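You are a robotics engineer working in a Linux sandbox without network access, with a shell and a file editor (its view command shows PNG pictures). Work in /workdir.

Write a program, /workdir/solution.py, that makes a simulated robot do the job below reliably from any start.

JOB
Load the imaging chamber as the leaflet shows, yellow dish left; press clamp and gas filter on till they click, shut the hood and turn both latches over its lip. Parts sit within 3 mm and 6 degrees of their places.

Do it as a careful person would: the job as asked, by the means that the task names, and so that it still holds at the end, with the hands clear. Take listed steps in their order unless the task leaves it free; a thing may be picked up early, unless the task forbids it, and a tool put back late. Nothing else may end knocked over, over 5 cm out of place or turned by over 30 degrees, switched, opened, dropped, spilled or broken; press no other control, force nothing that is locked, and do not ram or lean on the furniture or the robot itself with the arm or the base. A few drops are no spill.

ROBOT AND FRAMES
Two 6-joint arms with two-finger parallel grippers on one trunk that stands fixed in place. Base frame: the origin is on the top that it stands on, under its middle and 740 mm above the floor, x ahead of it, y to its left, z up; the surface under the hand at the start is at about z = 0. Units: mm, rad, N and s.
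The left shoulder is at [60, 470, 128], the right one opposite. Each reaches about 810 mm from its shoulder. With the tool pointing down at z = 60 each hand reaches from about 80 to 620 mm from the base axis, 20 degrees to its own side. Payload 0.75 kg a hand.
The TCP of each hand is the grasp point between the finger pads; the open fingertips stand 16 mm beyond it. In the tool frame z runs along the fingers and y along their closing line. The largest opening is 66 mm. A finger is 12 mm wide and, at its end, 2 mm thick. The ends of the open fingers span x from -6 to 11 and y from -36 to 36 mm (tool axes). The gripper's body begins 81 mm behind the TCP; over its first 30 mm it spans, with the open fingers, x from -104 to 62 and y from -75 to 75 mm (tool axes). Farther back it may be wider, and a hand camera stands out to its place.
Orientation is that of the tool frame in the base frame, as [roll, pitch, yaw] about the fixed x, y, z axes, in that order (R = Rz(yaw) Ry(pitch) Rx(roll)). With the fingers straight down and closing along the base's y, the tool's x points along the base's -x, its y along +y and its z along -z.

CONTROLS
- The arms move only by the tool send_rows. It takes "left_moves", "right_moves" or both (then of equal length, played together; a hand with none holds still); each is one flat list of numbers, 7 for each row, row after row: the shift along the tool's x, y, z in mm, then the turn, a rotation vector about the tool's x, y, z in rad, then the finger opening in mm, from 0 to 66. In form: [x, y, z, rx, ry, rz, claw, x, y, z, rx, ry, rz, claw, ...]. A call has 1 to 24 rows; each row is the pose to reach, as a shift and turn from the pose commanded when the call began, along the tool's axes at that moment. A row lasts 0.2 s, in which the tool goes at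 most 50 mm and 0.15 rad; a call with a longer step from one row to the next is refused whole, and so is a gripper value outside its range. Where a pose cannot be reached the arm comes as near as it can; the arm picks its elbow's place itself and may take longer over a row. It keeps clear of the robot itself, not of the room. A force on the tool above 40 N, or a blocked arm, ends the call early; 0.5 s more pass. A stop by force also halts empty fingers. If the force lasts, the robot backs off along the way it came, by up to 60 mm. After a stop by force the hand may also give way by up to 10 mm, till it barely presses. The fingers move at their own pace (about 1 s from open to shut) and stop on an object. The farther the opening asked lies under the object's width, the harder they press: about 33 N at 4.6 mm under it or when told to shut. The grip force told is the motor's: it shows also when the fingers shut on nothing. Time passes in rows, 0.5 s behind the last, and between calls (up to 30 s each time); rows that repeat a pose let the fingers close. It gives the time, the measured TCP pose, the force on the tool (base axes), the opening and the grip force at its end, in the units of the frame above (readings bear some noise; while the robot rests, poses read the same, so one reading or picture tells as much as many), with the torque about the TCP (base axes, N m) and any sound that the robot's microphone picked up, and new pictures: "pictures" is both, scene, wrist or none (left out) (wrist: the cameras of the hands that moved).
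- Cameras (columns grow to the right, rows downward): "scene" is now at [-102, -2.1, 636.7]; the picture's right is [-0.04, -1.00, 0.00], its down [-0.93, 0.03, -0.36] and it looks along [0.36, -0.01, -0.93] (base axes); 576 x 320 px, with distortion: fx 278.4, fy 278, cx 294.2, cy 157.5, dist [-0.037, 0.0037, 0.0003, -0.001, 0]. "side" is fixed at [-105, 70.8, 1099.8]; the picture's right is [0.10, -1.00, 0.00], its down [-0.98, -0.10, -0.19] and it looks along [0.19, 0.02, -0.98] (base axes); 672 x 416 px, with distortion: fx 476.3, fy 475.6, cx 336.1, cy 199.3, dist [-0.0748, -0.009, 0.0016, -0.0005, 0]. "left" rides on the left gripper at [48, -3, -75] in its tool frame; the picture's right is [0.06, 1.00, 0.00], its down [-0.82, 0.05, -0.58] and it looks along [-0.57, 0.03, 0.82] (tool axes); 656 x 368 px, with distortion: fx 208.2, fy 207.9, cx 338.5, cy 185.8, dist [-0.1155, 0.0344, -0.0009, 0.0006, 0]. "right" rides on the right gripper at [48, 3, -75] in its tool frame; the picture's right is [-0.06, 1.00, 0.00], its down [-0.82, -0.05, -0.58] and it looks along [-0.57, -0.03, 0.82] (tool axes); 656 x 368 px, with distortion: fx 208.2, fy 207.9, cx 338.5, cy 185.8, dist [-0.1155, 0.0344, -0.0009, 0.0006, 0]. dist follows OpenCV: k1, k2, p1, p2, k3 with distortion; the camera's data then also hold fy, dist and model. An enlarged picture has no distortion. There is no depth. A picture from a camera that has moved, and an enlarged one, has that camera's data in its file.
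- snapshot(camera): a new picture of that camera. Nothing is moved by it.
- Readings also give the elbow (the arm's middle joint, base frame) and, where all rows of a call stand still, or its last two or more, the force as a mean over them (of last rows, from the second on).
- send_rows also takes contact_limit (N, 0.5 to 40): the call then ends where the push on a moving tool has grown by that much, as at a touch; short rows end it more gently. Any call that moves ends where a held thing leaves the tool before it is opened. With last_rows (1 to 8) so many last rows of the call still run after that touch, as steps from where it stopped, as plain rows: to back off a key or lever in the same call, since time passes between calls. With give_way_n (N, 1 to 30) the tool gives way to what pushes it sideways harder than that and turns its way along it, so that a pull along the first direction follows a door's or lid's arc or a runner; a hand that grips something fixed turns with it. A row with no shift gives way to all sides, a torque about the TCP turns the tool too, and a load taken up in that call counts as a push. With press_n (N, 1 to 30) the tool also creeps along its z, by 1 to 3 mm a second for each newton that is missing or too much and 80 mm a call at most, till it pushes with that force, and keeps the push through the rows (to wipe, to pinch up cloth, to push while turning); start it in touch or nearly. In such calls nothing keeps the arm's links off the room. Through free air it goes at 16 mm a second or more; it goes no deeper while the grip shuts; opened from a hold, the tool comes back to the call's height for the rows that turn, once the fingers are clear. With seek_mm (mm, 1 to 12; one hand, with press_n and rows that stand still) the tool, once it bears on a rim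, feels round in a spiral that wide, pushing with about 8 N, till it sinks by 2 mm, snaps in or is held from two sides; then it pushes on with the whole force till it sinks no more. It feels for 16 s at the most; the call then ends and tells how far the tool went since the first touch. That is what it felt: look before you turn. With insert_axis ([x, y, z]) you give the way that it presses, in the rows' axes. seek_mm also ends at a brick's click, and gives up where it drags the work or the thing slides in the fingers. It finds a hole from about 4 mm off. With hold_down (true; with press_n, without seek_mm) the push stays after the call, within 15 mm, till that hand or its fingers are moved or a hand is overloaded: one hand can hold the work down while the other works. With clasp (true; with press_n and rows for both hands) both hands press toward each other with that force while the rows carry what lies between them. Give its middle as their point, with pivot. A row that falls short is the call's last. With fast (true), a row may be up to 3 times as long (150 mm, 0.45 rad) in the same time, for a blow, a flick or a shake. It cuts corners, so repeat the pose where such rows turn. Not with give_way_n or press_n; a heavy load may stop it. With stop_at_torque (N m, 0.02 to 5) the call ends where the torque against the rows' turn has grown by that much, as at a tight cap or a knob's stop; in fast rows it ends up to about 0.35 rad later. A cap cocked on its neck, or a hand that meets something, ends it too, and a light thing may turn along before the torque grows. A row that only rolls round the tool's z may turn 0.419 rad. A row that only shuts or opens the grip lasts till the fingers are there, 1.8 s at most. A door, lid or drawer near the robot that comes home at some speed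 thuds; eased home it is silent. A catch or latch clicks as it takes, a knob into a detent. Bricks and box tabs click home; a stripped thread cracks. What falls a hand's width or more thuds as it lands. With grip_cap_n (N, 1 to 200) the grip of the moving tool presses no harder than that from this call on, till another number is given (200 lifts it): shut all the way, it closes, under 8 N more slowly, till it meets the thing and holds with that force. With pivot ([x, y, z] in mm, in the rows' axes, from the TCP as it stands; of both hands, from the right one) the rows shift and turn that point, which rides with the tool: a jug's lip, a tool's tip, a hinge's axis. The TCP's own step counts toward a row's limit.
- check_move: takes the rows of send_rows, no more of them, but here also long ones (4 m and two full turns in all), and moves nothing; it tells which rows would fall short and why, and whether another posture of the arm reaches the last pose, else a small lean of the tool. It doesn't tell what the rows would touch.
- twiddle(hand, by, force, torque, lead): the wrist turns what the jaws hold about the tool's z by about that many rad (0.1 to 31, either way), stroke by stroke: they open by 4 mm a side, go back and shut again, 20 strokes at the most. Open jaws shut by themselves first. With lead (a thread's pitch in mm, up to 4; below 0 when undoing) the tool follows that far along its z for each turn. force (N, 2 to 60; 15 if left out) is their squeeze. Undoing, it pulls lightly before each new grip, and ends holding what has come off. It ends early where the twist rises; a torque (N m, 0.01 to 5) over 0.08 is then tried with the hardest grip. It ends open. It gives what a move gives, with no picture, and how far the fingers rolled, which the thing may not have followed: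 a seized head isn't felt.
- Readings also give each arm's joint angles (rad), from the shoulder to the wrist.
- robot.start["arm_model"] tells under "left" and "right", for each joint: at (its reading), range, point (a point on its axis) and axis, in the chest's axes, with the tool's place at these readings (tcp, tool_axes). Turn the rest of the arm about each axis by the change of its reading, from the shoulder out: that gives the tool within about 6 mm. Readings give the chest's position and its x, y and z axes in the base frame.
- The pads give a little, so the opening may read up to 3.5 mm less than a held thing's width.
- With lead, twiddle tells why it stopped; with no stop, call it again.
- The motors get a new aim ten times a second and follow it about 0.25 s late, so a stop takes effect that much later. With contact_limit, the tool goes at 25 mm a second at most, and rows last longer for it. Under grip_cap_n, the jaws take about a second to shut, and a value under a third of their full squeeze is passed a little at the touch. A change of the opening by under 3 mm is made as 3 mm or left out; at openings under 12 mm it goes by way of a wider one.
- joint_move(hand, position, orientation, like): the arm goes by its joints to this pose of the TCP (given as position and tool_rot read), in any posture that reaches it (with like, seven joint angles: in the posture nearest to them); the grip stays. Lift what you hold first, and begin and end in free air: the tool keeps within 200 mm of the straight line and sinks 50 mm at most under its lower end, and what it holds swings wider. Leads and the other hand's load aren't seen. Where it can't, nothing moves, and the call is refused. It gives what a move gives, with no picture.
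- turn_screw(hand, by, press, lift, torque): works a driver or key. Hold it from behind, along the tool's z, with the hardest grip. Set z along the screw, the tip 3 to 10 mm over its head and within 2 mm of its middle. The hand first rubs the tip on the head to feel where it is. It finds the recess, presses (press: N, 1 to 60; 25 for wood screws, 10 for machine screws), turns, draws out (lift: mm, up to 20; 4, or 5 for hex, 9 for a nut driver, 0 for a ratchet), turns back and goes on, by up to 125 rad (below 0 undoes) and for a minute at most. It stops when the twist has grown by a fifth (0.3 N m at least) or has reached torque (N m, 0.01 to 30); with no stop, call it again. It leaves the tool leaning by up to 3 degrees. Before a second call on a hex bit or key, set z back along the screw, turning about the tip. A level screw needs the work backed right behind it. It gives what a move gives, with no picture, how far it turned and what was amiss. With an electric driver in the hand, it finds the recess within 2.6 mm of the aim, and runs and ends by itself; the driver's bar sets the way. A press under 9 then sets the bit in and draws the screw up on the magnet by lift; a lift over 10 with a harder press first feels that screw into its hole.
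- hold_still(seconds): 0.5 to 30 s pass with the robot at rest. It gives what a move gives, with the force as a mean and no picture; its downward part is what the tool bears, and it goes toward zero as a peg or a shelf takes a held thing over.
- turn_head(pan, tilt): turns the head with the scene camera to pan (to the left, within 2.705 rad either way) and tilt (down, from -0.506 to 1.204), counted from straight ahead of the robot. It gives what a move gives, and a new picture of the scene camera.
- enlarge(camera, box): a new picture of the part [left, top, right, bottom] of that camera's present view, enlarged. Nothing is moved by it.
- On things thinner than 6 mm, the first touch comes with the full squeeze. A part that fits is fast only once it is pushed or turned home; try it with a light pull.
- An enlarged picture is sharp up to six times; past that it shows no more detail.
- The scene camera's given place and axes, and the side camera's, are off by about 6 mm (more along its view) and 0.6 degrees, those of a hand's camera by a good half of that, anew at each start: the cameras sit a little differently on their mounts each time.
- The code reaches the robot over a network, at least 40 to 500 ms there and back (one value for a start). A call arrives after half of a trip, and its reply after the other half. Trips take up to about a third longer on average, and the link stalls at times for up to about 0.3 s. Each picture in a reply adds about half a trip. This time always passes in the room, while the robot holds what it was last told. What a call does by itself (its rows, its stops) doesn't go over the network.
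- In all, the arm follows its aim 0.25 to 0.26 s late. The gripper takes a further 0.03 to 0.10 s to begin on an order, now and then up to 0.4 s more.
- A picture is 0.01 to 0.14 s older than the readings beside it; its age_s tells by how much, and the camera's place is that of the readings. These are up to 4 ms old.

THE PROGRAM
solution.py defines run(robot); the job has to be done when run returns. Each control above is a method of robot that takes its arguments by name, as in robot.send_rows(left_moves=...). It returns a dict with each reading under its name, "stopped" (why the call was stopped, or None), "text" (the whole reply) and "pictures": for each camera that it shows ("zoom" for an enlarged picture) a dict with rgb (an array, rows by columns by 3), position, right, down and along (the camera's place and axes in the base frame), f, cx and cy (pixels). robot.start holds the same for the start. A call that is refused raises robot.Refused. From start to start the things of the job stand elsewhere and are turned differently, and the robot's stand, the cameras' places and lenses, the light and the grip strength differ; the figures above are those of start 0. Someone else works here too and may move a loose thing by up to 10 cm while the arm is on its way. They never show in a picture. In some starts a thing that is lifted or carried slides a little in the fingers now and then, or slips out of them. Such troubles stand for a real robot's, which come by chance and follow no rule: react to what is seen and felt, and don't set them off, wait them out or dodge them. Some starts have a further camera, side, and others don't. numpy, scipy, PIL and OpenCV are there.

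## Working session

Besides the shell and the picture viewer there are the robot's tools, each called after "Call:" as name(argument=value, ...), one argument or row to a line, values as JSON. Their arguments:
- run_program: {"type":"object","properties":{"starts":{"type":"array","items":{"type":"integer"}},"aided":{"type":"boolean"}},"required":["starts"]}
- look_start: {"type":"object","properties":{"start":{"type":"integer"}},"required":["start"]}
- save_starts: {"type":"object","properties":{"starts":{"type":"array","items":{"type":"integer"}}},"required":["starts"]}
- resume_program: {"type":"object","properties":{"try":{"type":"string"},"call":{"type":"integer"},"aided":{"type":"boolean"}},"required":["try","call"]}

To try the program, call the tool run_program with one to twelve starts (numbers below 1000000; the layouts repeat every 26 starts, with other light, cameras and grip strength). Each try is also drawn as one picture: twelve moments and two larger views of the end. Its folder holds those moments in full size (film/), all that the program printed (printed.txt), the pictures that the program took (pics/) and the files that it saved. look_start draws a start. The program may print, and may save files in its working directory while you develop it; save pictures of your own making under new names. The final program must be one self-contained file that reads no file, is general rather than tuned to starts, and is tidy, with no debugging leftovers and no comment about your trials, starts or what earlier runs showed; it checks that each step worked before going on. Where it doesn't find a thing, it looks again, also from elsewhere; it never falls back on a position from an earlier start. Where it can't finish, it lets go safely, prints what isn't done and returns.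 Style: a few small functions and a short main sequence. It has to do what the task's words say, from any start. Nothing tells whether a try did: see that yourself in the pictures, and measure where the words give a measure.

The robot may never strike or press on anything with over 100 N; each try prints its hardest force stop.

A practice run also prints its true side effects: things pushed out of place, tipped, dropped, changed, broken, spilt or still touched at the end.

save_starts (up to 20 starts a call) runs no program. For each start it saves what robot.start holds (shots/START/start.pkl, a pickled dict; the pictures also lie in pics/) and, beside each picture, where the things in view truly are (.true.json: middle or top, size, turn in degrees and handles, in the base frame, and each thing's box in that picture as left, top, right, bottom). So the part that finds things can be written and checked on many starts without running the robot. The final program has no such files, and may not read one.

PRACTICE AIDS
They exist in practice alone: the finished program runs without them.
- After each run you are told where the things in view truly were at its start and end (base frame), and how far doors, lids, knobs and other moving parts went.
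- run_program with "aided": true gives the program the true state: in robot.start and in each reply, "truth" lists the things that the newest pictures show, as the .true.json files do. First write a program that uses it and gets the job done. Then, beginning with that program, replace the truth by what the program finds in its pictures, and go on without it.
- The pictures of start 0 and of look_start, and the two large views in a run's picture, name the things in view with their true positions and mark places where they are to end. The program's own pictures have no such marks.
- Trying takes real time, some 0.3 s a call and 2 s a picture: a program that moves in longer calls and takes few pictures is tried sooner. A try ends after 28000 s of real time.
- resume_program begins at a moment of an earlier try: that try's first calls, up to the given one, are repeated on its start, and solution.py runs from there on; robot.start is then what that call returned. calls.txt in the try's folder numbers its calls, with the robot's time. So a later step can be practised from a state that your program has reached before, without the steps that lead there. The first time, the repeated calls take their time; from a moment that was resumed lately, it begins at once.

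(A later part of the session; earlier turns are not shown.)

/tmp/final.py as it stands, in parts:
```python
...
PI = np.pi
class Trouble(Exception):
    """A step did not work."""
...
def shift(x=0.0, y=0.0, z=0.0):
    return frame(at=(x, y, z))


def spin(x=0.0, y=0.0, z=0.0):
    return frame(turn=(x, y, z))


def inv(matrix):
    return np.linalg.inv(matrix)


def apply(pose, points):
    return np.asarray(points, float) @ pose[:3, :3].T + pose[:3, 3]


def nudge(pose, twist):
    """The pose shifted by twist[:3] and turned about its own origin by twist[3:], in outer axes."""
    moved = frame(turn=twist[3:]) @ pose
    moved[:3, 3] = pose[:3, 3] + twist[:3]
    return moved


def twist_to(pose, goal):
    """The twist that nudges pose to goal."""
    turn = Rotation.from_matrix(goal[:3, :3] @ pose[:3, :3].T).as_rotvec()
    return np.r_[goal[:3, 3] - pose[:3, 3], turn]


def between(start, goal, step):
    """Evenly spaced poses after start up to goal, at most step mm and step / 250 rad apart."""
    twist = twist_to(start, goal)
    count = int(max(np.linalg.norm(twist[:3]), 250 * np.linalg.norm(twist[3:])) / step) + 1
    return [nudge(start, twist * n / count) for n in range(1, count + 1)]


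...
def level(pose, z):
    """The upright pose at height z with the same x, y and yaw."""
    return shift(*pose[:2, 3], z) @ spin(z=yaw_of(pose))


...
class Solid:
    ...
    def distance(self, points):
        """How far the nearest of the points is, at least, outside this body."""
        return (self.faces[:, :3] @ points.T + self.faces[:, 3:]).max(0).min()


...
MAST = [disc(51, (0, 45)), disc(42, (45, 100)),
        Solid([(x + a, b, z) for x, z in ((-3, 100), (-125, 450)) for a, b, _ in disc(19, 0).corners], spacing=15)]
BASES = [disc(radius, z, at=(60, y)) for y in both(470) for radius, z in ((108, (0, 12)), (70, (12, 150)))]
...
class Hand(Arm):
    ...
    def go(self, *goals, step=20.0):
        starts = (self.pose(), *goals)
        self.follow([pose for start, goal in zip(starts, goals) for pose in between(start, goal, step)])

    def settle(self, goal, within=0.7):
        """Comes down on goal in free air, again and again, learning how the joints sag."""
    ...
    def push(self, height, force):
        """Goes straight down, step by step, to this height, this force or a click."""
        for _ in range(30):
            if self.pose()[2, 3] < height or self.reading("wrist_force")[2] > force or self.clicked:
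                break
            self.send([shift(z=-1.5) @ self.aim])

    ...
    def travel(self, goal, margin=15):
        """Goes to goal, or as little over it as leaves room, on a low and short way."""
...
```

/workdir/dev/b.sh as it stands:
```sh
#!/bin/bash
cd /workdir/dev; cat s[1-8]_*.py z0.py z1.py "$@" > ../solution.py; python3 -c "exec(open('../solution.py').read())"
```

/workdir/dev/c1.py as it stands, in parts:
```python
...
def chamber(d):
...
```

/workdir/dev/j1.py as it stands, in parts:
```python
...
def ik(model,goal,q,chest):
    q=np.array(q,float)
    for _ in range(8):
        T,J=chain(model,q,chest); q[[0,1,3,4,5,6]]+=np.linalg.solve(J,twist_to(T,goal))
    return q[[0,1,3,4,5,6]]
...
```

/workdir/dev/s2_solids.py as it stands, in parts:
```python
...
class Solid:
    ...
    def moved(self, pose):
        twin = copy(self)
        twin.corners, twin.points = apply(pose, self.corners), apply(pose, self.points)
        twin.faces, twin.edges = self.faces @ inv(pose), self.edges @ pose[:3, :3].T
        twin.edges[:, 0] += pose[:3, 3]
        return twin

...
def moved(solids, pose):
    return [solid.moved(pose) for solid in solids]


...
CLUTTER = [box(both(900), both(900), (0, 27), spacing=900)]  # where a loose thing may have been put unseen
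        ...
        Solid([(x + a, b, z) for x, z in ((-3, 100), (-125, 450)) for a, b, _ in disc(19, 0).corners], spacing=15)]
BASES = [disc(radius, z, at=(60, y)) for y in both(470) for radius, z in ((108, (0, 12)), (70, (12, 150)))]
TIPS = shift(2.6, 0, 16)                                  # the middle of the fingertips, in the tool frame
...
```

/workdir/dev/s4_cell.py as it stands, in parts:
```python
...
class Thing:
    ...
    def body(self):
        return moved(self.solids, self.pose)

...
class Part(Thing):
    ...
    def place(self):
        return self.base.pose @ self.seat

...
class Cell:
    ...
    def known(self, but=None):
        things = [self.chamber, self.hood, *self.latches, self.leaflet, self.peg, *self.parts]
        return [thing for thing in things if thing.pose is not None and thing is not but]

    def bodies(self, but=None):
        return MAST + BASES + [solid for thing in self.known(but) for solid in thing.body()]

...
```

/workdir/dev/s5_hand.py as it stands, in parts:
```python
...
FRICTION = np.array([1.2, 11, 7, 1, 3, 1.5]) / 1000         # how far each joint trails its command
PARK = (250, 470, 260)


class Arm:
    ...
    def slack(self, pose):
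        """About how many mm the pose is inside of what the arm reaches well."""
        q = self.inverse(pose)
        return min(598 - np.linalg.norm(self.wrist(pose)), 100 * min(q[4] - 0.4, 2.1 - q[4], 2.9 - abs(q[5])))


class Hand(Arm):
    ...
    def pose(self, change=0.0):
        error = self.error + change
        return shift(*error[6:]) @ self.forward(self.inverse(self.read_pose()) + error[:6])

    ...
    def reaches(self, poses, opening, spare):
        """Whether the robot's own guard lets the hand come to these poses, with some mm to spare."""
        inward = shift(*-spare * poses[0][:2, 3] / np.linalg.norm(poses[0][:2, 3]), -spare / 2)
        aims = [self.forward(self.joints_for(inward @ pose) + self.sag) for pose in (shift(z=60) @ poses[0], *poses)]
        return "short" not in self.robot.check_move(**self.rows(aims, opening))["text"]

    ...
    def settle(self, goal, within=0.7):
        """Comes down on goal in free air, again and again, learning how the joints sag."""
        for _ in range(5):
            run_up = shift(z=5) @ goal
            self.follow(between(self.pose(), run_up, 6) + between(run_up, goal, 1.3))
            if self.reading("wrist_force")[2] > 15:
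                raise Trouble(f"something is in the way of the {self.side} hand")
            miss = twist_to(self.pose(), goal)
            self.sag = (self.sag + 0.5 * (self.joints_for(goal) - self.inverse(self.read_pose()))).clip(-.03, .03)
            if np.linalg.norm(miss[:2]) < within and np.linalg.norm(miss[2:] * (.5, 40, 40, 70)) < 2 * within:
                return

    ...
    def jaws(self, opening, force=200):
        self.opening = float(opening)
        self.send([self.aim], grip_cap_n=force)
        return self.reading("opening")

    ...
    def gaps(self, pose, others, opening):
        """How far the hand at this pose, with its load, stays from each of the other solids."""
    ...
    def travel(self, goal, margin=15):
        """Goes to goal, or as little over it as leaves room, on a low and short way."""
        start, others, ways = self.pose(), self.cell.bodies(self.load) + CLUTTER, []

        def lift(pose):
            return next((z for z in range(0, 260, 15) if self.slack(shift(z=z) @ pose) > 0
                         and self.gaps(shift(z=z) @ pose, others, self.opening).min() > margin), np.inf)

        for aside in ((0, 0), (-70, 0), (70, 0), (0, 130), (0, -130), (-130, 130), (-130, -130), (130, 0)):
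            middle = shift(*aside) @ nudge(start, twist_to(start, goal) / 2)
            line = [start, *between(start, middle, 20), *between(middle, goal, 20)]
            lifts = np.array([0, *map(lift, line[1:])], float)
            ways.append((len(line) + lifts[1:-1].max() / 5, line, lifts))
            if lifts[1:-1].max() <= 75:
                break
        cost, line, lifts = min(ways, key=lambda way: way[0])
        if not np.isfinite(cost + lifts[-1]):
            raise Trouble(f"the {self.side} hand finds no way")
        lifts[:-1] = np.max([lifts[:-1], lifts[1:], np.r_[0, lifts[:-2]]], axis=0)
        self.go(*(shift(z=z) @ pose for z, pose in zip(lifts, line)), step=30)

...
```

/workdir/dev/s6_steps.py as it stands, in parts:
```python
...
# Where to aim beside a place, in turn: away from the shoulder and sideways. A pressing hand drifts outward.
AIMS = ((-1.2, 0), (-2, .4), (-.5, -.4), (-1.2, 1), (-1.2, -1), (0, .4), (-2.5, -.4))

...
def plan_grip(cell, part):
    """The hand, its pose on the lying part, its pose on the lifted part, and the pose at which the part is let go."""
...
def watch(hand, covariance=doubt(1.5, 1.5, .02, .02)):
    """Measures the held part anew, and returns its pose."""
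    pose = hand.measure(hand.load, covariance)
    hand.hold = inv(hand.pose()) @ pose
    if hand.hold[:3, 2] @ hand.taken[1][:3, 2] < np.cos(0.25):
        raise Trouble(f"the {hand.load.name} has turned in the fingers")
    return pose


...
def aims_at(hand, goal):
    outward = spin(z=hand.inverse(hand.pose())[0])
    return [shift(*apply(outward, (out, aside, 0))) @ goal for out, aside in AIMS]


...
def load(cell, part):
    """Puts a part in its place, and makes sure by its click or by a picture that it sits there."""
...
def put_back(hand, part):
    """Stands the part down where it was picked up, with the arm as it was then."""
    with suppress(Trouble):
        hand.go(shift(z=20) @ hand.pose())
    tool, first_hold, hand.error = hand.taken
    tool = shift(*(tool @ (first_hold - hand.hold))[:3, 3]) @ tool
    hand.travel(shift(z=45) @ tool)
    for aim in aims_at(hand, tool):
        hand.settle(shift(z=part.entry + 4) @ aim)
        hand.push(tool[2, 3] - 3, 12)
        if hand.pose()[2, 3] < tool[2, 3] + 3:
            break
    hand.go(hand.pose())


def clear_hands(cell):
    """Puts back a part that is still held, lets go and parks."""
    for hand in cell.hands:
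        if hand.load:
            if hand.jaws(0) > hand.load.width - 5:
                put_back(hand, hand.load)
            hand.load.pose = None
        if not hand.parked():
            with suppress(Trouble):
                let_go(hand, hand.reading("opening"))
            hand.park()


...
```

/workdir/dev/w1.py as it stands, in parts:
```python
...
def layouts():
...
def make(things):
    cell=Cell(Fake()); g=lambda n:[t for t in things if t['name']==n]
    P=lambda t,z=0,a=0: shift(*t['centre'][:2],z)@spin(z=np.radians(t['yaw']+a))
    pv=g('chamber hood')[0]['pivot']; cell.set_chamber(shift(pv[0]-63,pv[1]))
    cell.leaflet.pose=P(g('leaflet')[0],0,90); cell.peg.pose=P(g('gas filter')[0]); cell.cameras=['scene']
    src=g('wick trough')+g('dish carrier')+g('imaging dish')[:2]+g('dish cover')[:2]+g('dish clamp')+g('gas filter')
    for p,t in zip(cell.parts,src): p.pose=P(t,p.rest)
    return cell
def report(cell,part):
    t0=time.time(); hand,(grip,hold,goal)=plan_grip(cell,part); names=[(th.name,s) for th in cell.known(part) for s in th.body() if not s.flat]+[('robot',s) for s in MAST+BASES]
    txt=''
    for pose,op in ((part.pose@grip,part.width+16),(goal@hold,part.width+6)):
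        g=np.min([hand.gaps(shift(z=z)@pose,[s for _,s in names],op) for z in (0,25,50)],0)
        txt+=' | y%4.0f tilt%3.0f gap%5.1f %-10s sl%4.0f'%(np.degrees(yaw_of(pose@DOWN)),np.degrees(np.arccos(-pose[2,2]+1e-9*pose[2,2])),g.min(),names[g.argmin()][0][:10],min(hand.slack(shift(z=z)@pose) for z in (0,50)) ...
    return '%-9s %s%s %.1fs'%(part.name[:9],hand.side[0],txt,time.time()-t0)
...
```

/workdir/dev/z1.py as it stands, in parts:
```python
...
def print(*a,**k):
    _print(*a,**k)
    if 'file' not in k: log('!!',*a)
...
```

```bash
cd /workdir; cat dev/sl.py; python3 dev/sl.py runs/03[2-7]_* 2>&1 | tail -60 | cut -c1-200
```

```text
import sys,re,glob,numpy as np
for d in sys.argv[1:]:
    try: L=open(d+'/log.txt').read().split('\n')
    except Exception: continue
    held=False; out=[]; n=0; last=''
    for i,l in enumerate(L):
        m=re.match(r'(left|right) t=.* open ([\d.]+)',l)
        if l.startswith('>> set_down') or l.startswith('>> line_up') or l.startswith('>> lower') or l.startswith('>> pick') or l.startswith('>> let_go') or l.startswith('>> load'): last=l[3:11]
        if m: op=float(m[2])
        if 'left the tool' in l: out.append('SLIPOUT@%d'%i)
        m=re.match(r'\s+fit (\d+) (\w+) q=([\d.]+) n=(\d+) d=\[(.*)\] \[(.*)\]',l)
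        W=dict(TROUGH=24,CARRIER=16,DISH=35,COVER=41,CLAMP=22.5,FILTER=30.5)
        if m and m[2] in W and last[:4] in('set_','line','lowe','pick') and op<W[m[2]]+3:
            t,r=(np.array(x.split(),float) for x in (m[5],m[6])); n+=1
            if np.linalg.norm(t)>2.5 or np.linalg.norm(r)>3.5: out.append('%s#%s@%s q%s %s %s'%(m[2],m[1],last[:4],m[3],t,r))
    print(d.split('/')[-1],n,*out,sep='\n      ' if out else ' ')
035_start34
      76
      COVER#203@pick q0.55 [-3.2 -0.1  0.4] [ 0.2  0.3 -0.1]
      COVER#204@pick q0.54 [-3.2 -0.2  0.4] [ 0.3  0.6 -0.2]
035_start35
      72
      TROUGH#95@line q0.97 [-0.6 -0.1  2.7] [-0.8  0.1 -0. ]
036_start35 43
036_start36
      44
      COVER#132@pick q0.68 [-3.4  0.2  0.7] [ 0.8  0.6 -0.2]
      CLAMP#177@set_ q0.77 [ 0.1  0.1 -0.2] [-0.3 -0.5 -5.6]
036_start38
      41
      COVER#137@pick q0.72 [2.4 0.8 0.5] [ 0.4 -0.1  0. ]
036_start52 39
036_start53
      44
      COVER#123@pick q0.61 [-3.  -0.2  0.5] [ 0.6 -0.4 -0.1]
036_start54
      43
      COVER#136@pick q0.45 [-4.6 -0.4  0.4] [-0.2 -0.6  0.1]
      COVER#137@pick q0.46 [-4.6 -0.4  0.4] [-0.2 -0.7  0.3]
      COVER#159@pick q0.72 [-2.6 -0.4  1.2] [ 0.3 -0.5 -0. ]
      CLAMP#182@set_ q0.69 [-0.   0.2 -0.4] [-0.  -0.5 -5.7]
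      FILTER#201@set_ q0.65 [ 0.2 -0.3  2.6] [ 1.2 -0.3  0. ]
036_start55 41
036_start56 46
037_start57 39
037_start58 41
037_start59 41
037_start60
      45
      SLIPOUT@167
      SLIPOUT@168
      SLIPOUT@225
      SLIPOUT@226
      CARRIER#85@pick q0.83 [ 0.2  0.2 -0.4] [-4.6  0.  -0. ]
      CARRIER#87@set_ q0.84 [ 0.5  0.3 -5.6] [ 0.5 -0.8  0.4]
      COVER#185@pick q0.34 [  4.1   6.8 -19.5] [  1.2 -16.4  -0.1]
      CLAMP#211@set_ q0.70 [ 0.   0.1 -0.3] [-0.3  0.7  8.3]
037_start61
      8
      CARRIER#63@set_ q0.19 [ 3.3  1.2 -5.1] [-1.3 -8.5 -1.1]
      CARRIER#64@set_ q0.64 [ 3.4 -5.6 -0.5] [-20.3 -11.9   2.4]
037_start62
      69
      DISH#143@set_ q0.88 [ 0.2 -0.1 -3.6] [ 0.2 -0.5 -0.4]
037_start64 42
037_start79
      43
      CARRIER#51@pick q0.11 [ 4.4  2.2 -1.8] [-0.4 -0.7 -0.1]
      CARRIER#52@pick q0.90 [  0.3   0.5 -18.8] [ 0.1  0.5 -0.2]
      SLIPOUT@171
      SLIPOUT@172
      CARRIER#69@pick q0.85 [-0.8 -0.   1.1] [-3.8  0.2  0. ]
037_start80
      39
      DISH#91@set_ q0.79 [ 0.   0.4 -4.3] [ 1.1  0.1 -0. ]
037_start82 39
```

```bash
cd /workdir/dev; mkdir -p old/v37; cp s[1-8]_*.py old/v37/; python3 - <<'E'
import re
def sub(f,a,b):
    s=open(f).read(); assert s.count(a)==1,(f,a,s.count(a)); open(f,'w').write(s.replace(a,b))
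sub('s2_solids.py','((108, (0, 12)), (70, (12, 150)))','((108, (0, 12)), (70, (12, 450)))')
sub('s5_hand.py','''        start, others, ways = self.pose(), self.cell.bodies(self.load) + CLUTTER, []

        def lift(pose):
            return next((z for z in range(0, 260, 15) if self.slack(shift(z=z) @ pose) > 0
                         and self.gaps(shift(z=z) @ pose, others, self.opening).min() > margin), np.inf)
''','''        start, others, ways = self.pose(), self.cell.bodies(self.load) + CLUTTER, []
        overhead = [self.gaps(shift(z=300) @ pose, others, self.opening) for pose in (start, goal)]
        margins = (np.min(overhead, axis=0) - 3).clip(max=margin)   # less beside what no lift gets away from

        def lift(pose):
            return next((z for z in range(0, 260, 15) if self.slack(shift(z=z) @ pose) > 0
                         and (self.gaps(shift(z=z) @ pose, others, self.opening) > margins).all()), np.inf)
''')
sub('s5_hand.py','''        inward = shift(*-spare * poses[0][:2, 3] / np.linalg.norm(poses[0][:2, 3]), -spare / 2)
''','''        to_body = min(-poses[0][:2, 3], self.shoulder[:2] - poses[0][:2, 3], key=np.linalg.norm)
        inward = shift(*spare * to_body / np.linalg.norm(to_body), -spare / 2)
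''')
sub('s6_steps.py','AIMS = ((-1.2, 0), (-2, .4), (-.5, -.4), (-1.2, 1), (-1.2, -1), (0, .4), (-2.5, -.4))','AIMS = ((-1.2, 0), (-2, .4), (0, -.4), (-1.2, 1.2), (-1.2, -1.2), (1, .4), (-2.7, -.4))')
sub('s6_steps.py','''    if hand.hold[:3, 2] @ hand.taken[1][:3, 2] < np.cos(0.25):
        raise Trouble(f"the {hand.load.name} has turned in the fingers")
''','''    slide = inv(hand.taken[1]) @ hand.hold
    if np.linalg.norm(slide[:3, 3]) > 9 or slide[2, 2] < np.cos(0.25):
        raise Trouble(f"the {hand.load.name} has slid or turned in the fingers")
''')
sub('s6_steps.py','''    tool = shift(*(tool @ (first_hold - hand.hold))[:3, 3]) @ tool
''','''    was, now = tool @ first_hold, tool @ hand.hold
    lowest = min(solid.corners[:, 2].min() for solid in moved(part.solids, now))
    tool = shift(*(was - now)[:2, 3], was[2, 3] - lowest) @ tool
''')
sub('s6_steps.py','if hand.jaws(0) > hand.load.width - 5:','if hand.jaws(0) > 4:')
sub('s6_steps.py','''    for _ in range(5):
        try:''','''    for _ in range(8):
        try:''')
E
grep -n "" st.py | head -20; sed -n 1,200p zy.py
```

```text
1:import json,pickle,glob,sys,time,os
2:for _f in sorted(glob.glob('/workdir/dev/s[1-8]_*.py')): exec(compile(open(_f).read(),_f,'exec'))
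3:np.set_printoptions(precision=2, suppress=True, linewidth=200)
4:def load(path):
5:    path=path.replace('.png','').replace('.json','')
6:    c=json.load(open(path+'.json'))
7:    for k in ('position','right','down','along','dist'):
8:        if k in c: c[k]=np.array(c[k],float)
9:    c['rgb']=cv2.imread(path+'.png')[:,:,::-1].copy()
10:    return c
11:def show(view,items,sc=1.5,text='',gamma=0.7,size=None):
12:    im=(255*(view.rgb/255)**gamma).astype(np.uint8)
13:    im=cv2.resize(im,None,fx=sc,fy=sc,interpolation=cv2.INTER_CUBIC)[:,:,::-1].copy()
14:    cols=[(0,255,0),(255,0,255),(0,200,255),(255,255,0)]
15:    for n,(solids,pose) in enumerate(items):
16:        px,nr,_,_=outline(view,solids,pose)
17:        for u in px: cv2.circle(im,tuple(np.round(((u+0.5)*sc-0.5)*16).astype(int).tolist()),14,cols[n%4],-1,cv2.LINE_AA,4)
18:    if size: im=cv2.resize(im,size,interpolation=cv2.INTER_AREA)
19:    cv2.putText(im,text,(3,14),0,0.5,(0,0,0),3); cv2.putText(im,text,(3,14),0,0.5,(0,255,255),1)
20:    return im

_set_up=Cell.set_up
def _su(cell):
    _set_up(cell); cell.cameras=["scene"]
Cell.set_up=_su
_done=set()
def once(key):
    if key in _done: return False
    _done.add(key); return True
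_lower=lower
def lower(hand,part,goal):
    if part.name in ('trough','red dish','clamp','gas filter') and once(('low',part.name)): raise Trouble('TEST: put back '+part.name)
    return _lower(hand,part,goal)
_let_go=let_go
def let_go(hand,width):
    part=hand.load
    _let_go(hand,width)
    if part is not None and part.pose is not None and not part.fixed and part.name in () and once(('lost',part.name)):
        part.pose=None; raise Trouble('TEST: lost at seat '+part.name)
_follow=Hand.follow
def _f(hand,poses,**k):
    import inspect
    who=inspect.stack()[1].function
    if who in('shut_hood','turn_latch') and once((who,)):
        _follow(hand,poses[:len(poses)//5 if who=='shut_hood' else 9],**k); raise Trouble('TEST: stop in '+who)
    return _follow(hand,poses,**k)
Hand.follow=_f
```

```bash
cd /workdir/dev; python3 - <<'E'
def sub(f,a,b):
    s=open(f).read(); assert s.count(a)==1,(f,a,s.count(a)); open(f,'w').write(s.replace(a,b))
sub('s6_steps.py','''    was, now = tool @ first_hold, tool @ hand.hold
    lowest = min(solid.corners[:, 2].min() for solid in moved(part.solids, now))
    tool = shift(*(was - now)[:2, 3], was[2, 3] - lowest) @ tool
    hand.travel(shift(z=45) @ tool)
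    for aim in aims_at(hand, tool):
        hand.settle(shift(z=part.entry + 4) @ aim)
        hand.push(tool[2, 3] - 3, 12)
        if hand.pose()[2, 3] < tool[2, 3] + 3:
            break
    hand.go(hand.pose())
''','''    corners = np.vstack([solid.corners for solid in part.solids])
    was, now = (apply(tool @ hold, corners) for hold in (first_hold, hand.hold))
    tool = shift(*(was - now).mean(0)[:2], was[:, 2].min() - now[:, 2].min()) @ tool
    hand.travel(shift(z=45) @ tool)
    for aim in aims_at(hand, tool):
        with suppress(Trouble):
            hand.settle(shift(z=part.entry + 4) @ aim)
            hand.push(tool[2, 3] - 3, 12)
        if hand.pose()[2, 3] < tool[2, 3] + 3:
            break
    hand.go(hand.pose())
''')
E
cat > w3.py <<'E'
from w1 import *
rng=np.random.default_rng(int(sys.argv[1])); L=layouts(); n=0
def trav(hand,a,b,what,info):
    hand.pose=lambda change=0: a
    got=[]; hand.go=lambda *g,step=0: got.extend(g)
    try: hand.travel(b)
    except Trouble as e: print(info,what,'NOWAY'); return
    top=max(p[2,3] for p in got)-max(a[2,3],b[2,3]); first=got[0][2,3]-a[2,3]; end=got[-1][2,3]-b[2,3]
    g=min(hand.gaps(p,BASES,hand.opening).min() for p in got)
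    if top>95 or g<6 or end>60: print(info,what,'top %.0f first %.0f end %.0f basegap %.1f'%(top,first,end,g))
for it in range(int(sys.argv[2])):
    k=int(rng.integers(13)); cell=make(L[k]); i=int(rng.integers(8)); part=cell.parts[i]
    for p in cell.parts[:i]: p.pose,p.fixed=p.place(),True
    p0=part.pose
    if abs(p0[1,3])<200 and rng.random()<.7: continue
    for _ in range(200):
        a=rng.uniform(0,2*PI); part.pose=shift(*rng.uniform(60,100)*np.array([np.cos(a),np.sin(a)]))@p0@spin(z=rng.uniform(-.4,.4))
        if part.rest: cell.peg.pose=level(part.pose,0)
        pts=np.vstack([s.points for s in part.body()]); pts=np.r_[pts,pts*(1,1,0)+(0,0,4)]
        if abs(part.pose[1,3])<abs(p0[1,3]) and rng.random()<.8: continue
        if min(s.distance(pts) for s in MAST+BASES[1::2]+[s for t in cell.known(part) if not(part.rest and t is cell.peg) for s in t.body()] if not s.flat)>10: break
    n+=1; info='%d %s %s'%(k,part.name,part.pose[:2,3].round())
    try: hand,(grip,hold,goal)=plan_grip(cell,part)
    except Trouble as e: print(info,'chamber',cell.chamber.pose[:2,3],'FAIL',e); continue
    hand.opening=min(66,part.width+16); trav(hand,hand.home,shift(z=55)@part.pose@grip,'to pick',info)
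    hand.opening=0; hand.load=part; hand.hold=inv(hold); t=shift(z=25)@part.pose@grip
    trav(hand,t,shift(z=part.entry+20)@goal@hold,'carry',info)
    trav(hand,shift(z=part.entry+20)@goal@hold,shift(z=20)@t,'back',info)
    hand.load=None; hand.opening=part.width+9; trav(hand,t,hand.home,'pick->park',info)
    part.pose=part.place(); trav(hand,goal@hold@shift(z=-25),hand.home,'park',info)
print(n)
E
nproc; for s in 1 2 3 4; do (OMP_NUM_THREADS=1 timeout 500 python3 w3.py $s 70 > /tmp/w3_$s.txt 2>&1 &) ; done; sleep 420; tail -n 40 /tmp/w3_*.txt
```

```text
2
==> /tmp/w3_1.txt <==
8 clamp [  1. 322.] to pick NOWAY
8 clamp [  1. 322.] pick->park NOWAY
8 yellow dish [ -21. -309.] to pick NOWAY
8 yellow dish [ -21. -309.] pick->park NOWAY
5 yellow dish [ -17. -324.] to pick NOWAY
5 yellow dish [ -17. -324.] pick->park NOWAY
7 clamp [ -9. 290.] to pick NOWAY
7 clamp [ -9. 290.] pick->park NOWAY
2 clamp [-51. 290.] to pick NOWAY
2 clamp [-51. 290.] pick->park NOWAY
55

==> /tmp/w3_2.txt <==
11 clamp [-32. 323.] to pick NOWAY
11 clamp [-32. 323.] pick->park NOWAY
8 yellow dish [ -41. -281.] to pick NOWAY
8 yellow dish [ -41. -281.] pick->park NOWAY
7 clamp [-39. 282.] to pick NOWAY
7 clamp [-39. 282.] pick->park NOWAY
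7 clamp [-21. 298.] to pick NOWAY
7 clamp [-21. 298.] pick->park NOWAY
4 clamp [-33. 363.] to pick NOWAY
4 clamp [-33. 363.] pick->park NOWAY
55

==> /tmp/w3_3.txt <==
6 yellow dish [   4. -306.] to pick NOWAY
7 clamp [-19. 276.] pick->park NOWAY
10 cover of the red dish [ 150. -384.] to pick top 0 first 0 end 0 basegap 0.8
10 cover of the red dish [ 150. -384.] carry top 15 first 30 end 15 basegap 3.1
10 cover of the red dish [ 150. -384.] back top 0 first 0 end 0 basegap 3.1
10 cover of the red dish [ 150. -384.] pick->park top 0 first 0 end 0 basegap 1.1
5 yellow dish [ -60. -260.] to pick NOWAY
8 clamp [-15. 287.] to pick NOWAY
8 clamp [-15. 287.] pick->park NOWAY
3 yellow dish [ -24. -272.] pick->park NOWAY
6 yellow dish [  36. -328.] to pick NOWAY
6 yellow dish [  36. -328.] pick->park NOWAY
1 yellow dish [  54. -351.] to pick NOWAY
1 yellow dish [  54. -351.] carry top 30 first 15 end 30 basegap -2.4
1 yellow dish [  54. -351.] back top 29 first 30 end 0 basegap -2.4
1 yellow dish [  54. -351.] pick->park top 0 first 0 end 0 basegap -2.4
54

==> /tmp/w3_4.txt <==
6 yellow dish [  33. -324.] to pick NOWAY
6 yellow dish [  33. -324.] pick->park NOWAY
7 yellow dish [  94. -366.] chamber [215.  20.] FAIL no hand reaches the yellow dish and its place
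6 clamp [-39. 293.] to pick NOWAY
6 clamp [-39. 293.] pick->park NOWAY
4 yellow dish [  13. -341.] to pick NOWAY
4 yellow dish [  13. -341.] pick->park NOWAY
56
```

```bash
cd /workdir/dev; python3 - <<'E'
def sub(f,a,b):
    s=open(f).read(); assert s.count(a)==1,(f,a,s.count(a)); open(f,'w').write(s.replace(a,b))
sub('s5_hand.py','''        for aside in ((0, 0), (-70, 0), (70, 0), (0, 130), (0, -130), (-130, 130), (-130, -130), (130, 0)):
''','''        for aside in DETOURS:
''')
sub('s5_hand.py','''PARK = (250, 470, 260)
''','''PARK = (250, 470, 260)
DETOURS = sorted(product((0, -70, 70, -130, 130), (0, 130, -130, 220, -220)), key=np.linalg.norm)
''')
E
for s in 1 2 3 4; do (OMP_NUM_THREADS=1 timeout 560 python3 w3.py $s 70 > /tmp/w3_$s.txt 2>&1 &) ; done; sleep 5; while pgrep -f w3.py >/dev/null; do sleep 3; done; tail -n 40 /tmp/w3_*.txt
```

```text
==> /tmp/w3_1.txt <==
55

==> /tmp/w3_2.txt <==
55

==> /tmp/w3_3.txt <==
10 cover of the red dish [ 150. -384.] to pick top 0 first 0 end 0 basegap 0.8
10 cover of the red dish [ 150. -384.] carry top 15 first 30 end 15 basegap 3.1
10 cover of the red dish [ 150. -384.] back top 0 first 0 end 0 basegap 3.1
10 cover of the red dish [ 150. -384.] pick->park top 0 first 0 end 0 basegap 1.1
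1 yellow dish [  54. -351.] to pick NOWAY
1 yellow dish [  54. -351.] carry top 30 first 15 end 30 basegap -2.4
1 yellow dish [  54. -351.] back top 29 first 30 end 0 basegap -2.4
1 yellow dish [  54. -351.] pick->park top 0 first 0 end 0 basegap -2.4
54

==> /tmp/w3_4.txt <==
7 yellow dish [  94. -366.] chamber [215.  20.] FAIL no hand reaches the yellow dish and its place
56
```

```bash
cd /workdir/dev; cat > w4.py <<'E'
from w1 import *
L=layouts()
for n in range(13):
    c=make(L[n]); print(n,c.chamber.pose[:2,3],' '.join('%s(%d,%d)'%(p.name[:4],*p.pose[:2,3]) for p in c.parts))
cell=make(L[1]); part=cell.parts[2]
for p in cell.parts[:2]: p.pose,p.fixed=p.place(),True
part.pose=shift(54,-351)
print(report(cell,part))
hand,(grip,hold,goal)=plan_grip(cell,part)
hand.opening=51
start,goal=hand.home,shift(z=55)@part.pose@grip
others=cell.bodies()+CLUTTER
names=['mast']*3+['base']*4+[th.name for th in cell.known() for s in th.body() if not s.flat]+['clutter']
margins=(np.min([hand.gaps(shift(z=300)@p,others,51) for p in (start,goal)],0)-3).clip(max=15)
print(margins[:7])
for aside in ((-70,220),(0,220),(70,220)):
    middle = shift(*aside) @ nudge(start, twist_to(start, goal) / 2)
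    for p in [*between(start, middle, 20), *between(middle, goal, 20)]:
        g=hand.gaps(p,others,51)-margins
        if g.min()<0 or hand.slack(p)<0: print(aside,p[:3,3],names[g.argmin()],g.min(),hand.slack(p))
E
python3 w4.py
```

```text
0 [165.  70.] trou(270,264) carr(160,316) yell(65,-191) red (51,-98) cove(148,-149) cove(208,-230) clam(10,288) gas (260,-126)
1 [165.  20.] trou(253,232) carr(171,263) yell(99,-271) red (12,-108) cove(76,-176) cove(173,-203) clam(90,270) gas (309,-230)
2 [165.  70.] trou(260,280) carr(155,281) yell(8,-217) red (9,-129) cove(158,-110) cove(212,-211) clam(11,239) gas (306,-193)
3 [215.  20.] trou(265,300) carr(182,221) yell(36,-205) red (144,-238) cove(188,-158) cove(241,-289) clam(15,191) gas (341,-243)
4 [165.  70.] trou(240,294) carr(141,305) yell(36,-251) red (53,-165) cove(136,-123) cove(232,-248) clam(16,290) gas (297,-145)
5 [215.  20.] trou(320,253) carr(203,255) yell(5,-228) red (24,-157) cove(176,-170) cove(276,-218) clam(8,130) gas (404,-208)
6 [165.  70.] trou(261,282) carr(144,277) yell(53,-254) red (92,-104) cove(218,-136) cove(225,-219) clam(25,293) gas (307,-167)
7 [215.  20.] trou(313,283) carr(202,242) yell(98,-301) red (68,-100) cove(279,-223) cove(234,-299) clam(43,227) gas (369,-166)
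8 [215.  20.] trou(274,217) carr(205,242) yell(27,-271) red (72,-164) cove(214,-161) cove(310,-177) clam(56,256) gas (381,-177)
9 [165.  70.] trou(237,330) carr(150,306) yell(-3,-167) red (92,-132) cove(157,-150) cove(22,-90) clam(7,206) gas (280,-200)
10 [215.  20.] trou(304,240) carr(212,256) yell(62,-135) red (91,-213) cove(177,-154) cove(114,-298) clam(89,213) gas (302,-259)
11 [215.  20.] trou(414,108) carr(205,227) yell(110,-260) red (118,-179) cove(249,-188) cove(329,-277) clam(8,235) gas (341,-181)
12 [215.  20.] trou(327,219) carr(192,222) yell(150,-290) red (48,-184) cove(70,-71) cove(229,-291) clam(65,202) gas (358,-155)
yellow di r | y  90 tilt  9 gap -2.5 robot      sl  56 | y 120 tilt  9 gap  1.6 chamber    sl  16 0.4s
[15.   15.   15.   15.    1.99 15.   15.  ]
(-70, 220) [  54.   -345.93   77.68] base -4.510012498985418 84.96292040147864
(0, 220) [  54.   -345.93   77.68] base -4.510012498985418 84.96292040147864
(70, 220) [  54.   -345.93   77.68] base -4.510012498985418 84.96292040147864
```

```bash
cd /workdir/dev; sed -i 's/(70, (12, 450))/(70, (12, 700))/' s2_solids.py; for s in 3 5; do (OMP_NUM_THREADS=1 timeout 560 python3 w3.py $s 110 > /tmp/w3_$s.txt 2>&1 &) ; done; sleep 5; while pgrep -f w3.py >/dev/null; do sleep 3; done; tail -n 40 /tmp/w3_3.txt /tmp/w3_5.txt; ./b.sh
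```

```text
==> /tmp/w3_3.txt <==
10 cover of the red dish [ 150. -384.] to pick top 0 first 0 end 0 basegap 0.9
10 cover of the red dish [ 150. -384.] carry top 15 first 30 end 15 basegap 3.1
10 cover of the red dish [ 150. -384.] back top 0 first 0 end 0 basegap 3.1
10 cover of the red dish [ 150. -384.] pick->park top 0 first 0 end 0 basegap 1.1
1 yellow dish [  54. -351.] to pick top 0 first 0 end 0 basegap -2.4
1 yellow dish [  54. -351.] carry top 30 first 15 end 30 basegap -2.4
1 yellow dish [  54. -351.] back top 29 first 30 end 0 basegap -2.4
1 yellow dish [  54. -351.] pick->park top 0 first 0 end 0 basegap -2.4
7 yellow dish [  62. -351.] to pick top 0 first 0 end 0 basegap -2.0
7 yellow dish [  62. -351.] carry top 30 first 15 end 30 basegap -2.0
7 yellow dish [  62. -351.] back top 29 first 30 end 0 basegap -2.0
7 yellow dish [  62. -351.] pick->park top 0 first 0 end 0 basegap -2.0
10 cover of the red dish [ 132. -395.] chamber [215.  20.] FAIL no hand reaches the cover of the red dish and its place
83

==> /tmp/w3_5.txt <==
9 carrier [138. 374.] to pick top 0 first 0 end 0 basegap 2.5
9 carrier [138. 374.] carry top 29 first 30 end 15 basegap 2.5
9 carrier [138. 374.] back top 29 first 15 end 0 basegap 2.5
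9 carrier [138. 374.] pick->park top 0 first 15 end 0 basegap 2.5
86
```

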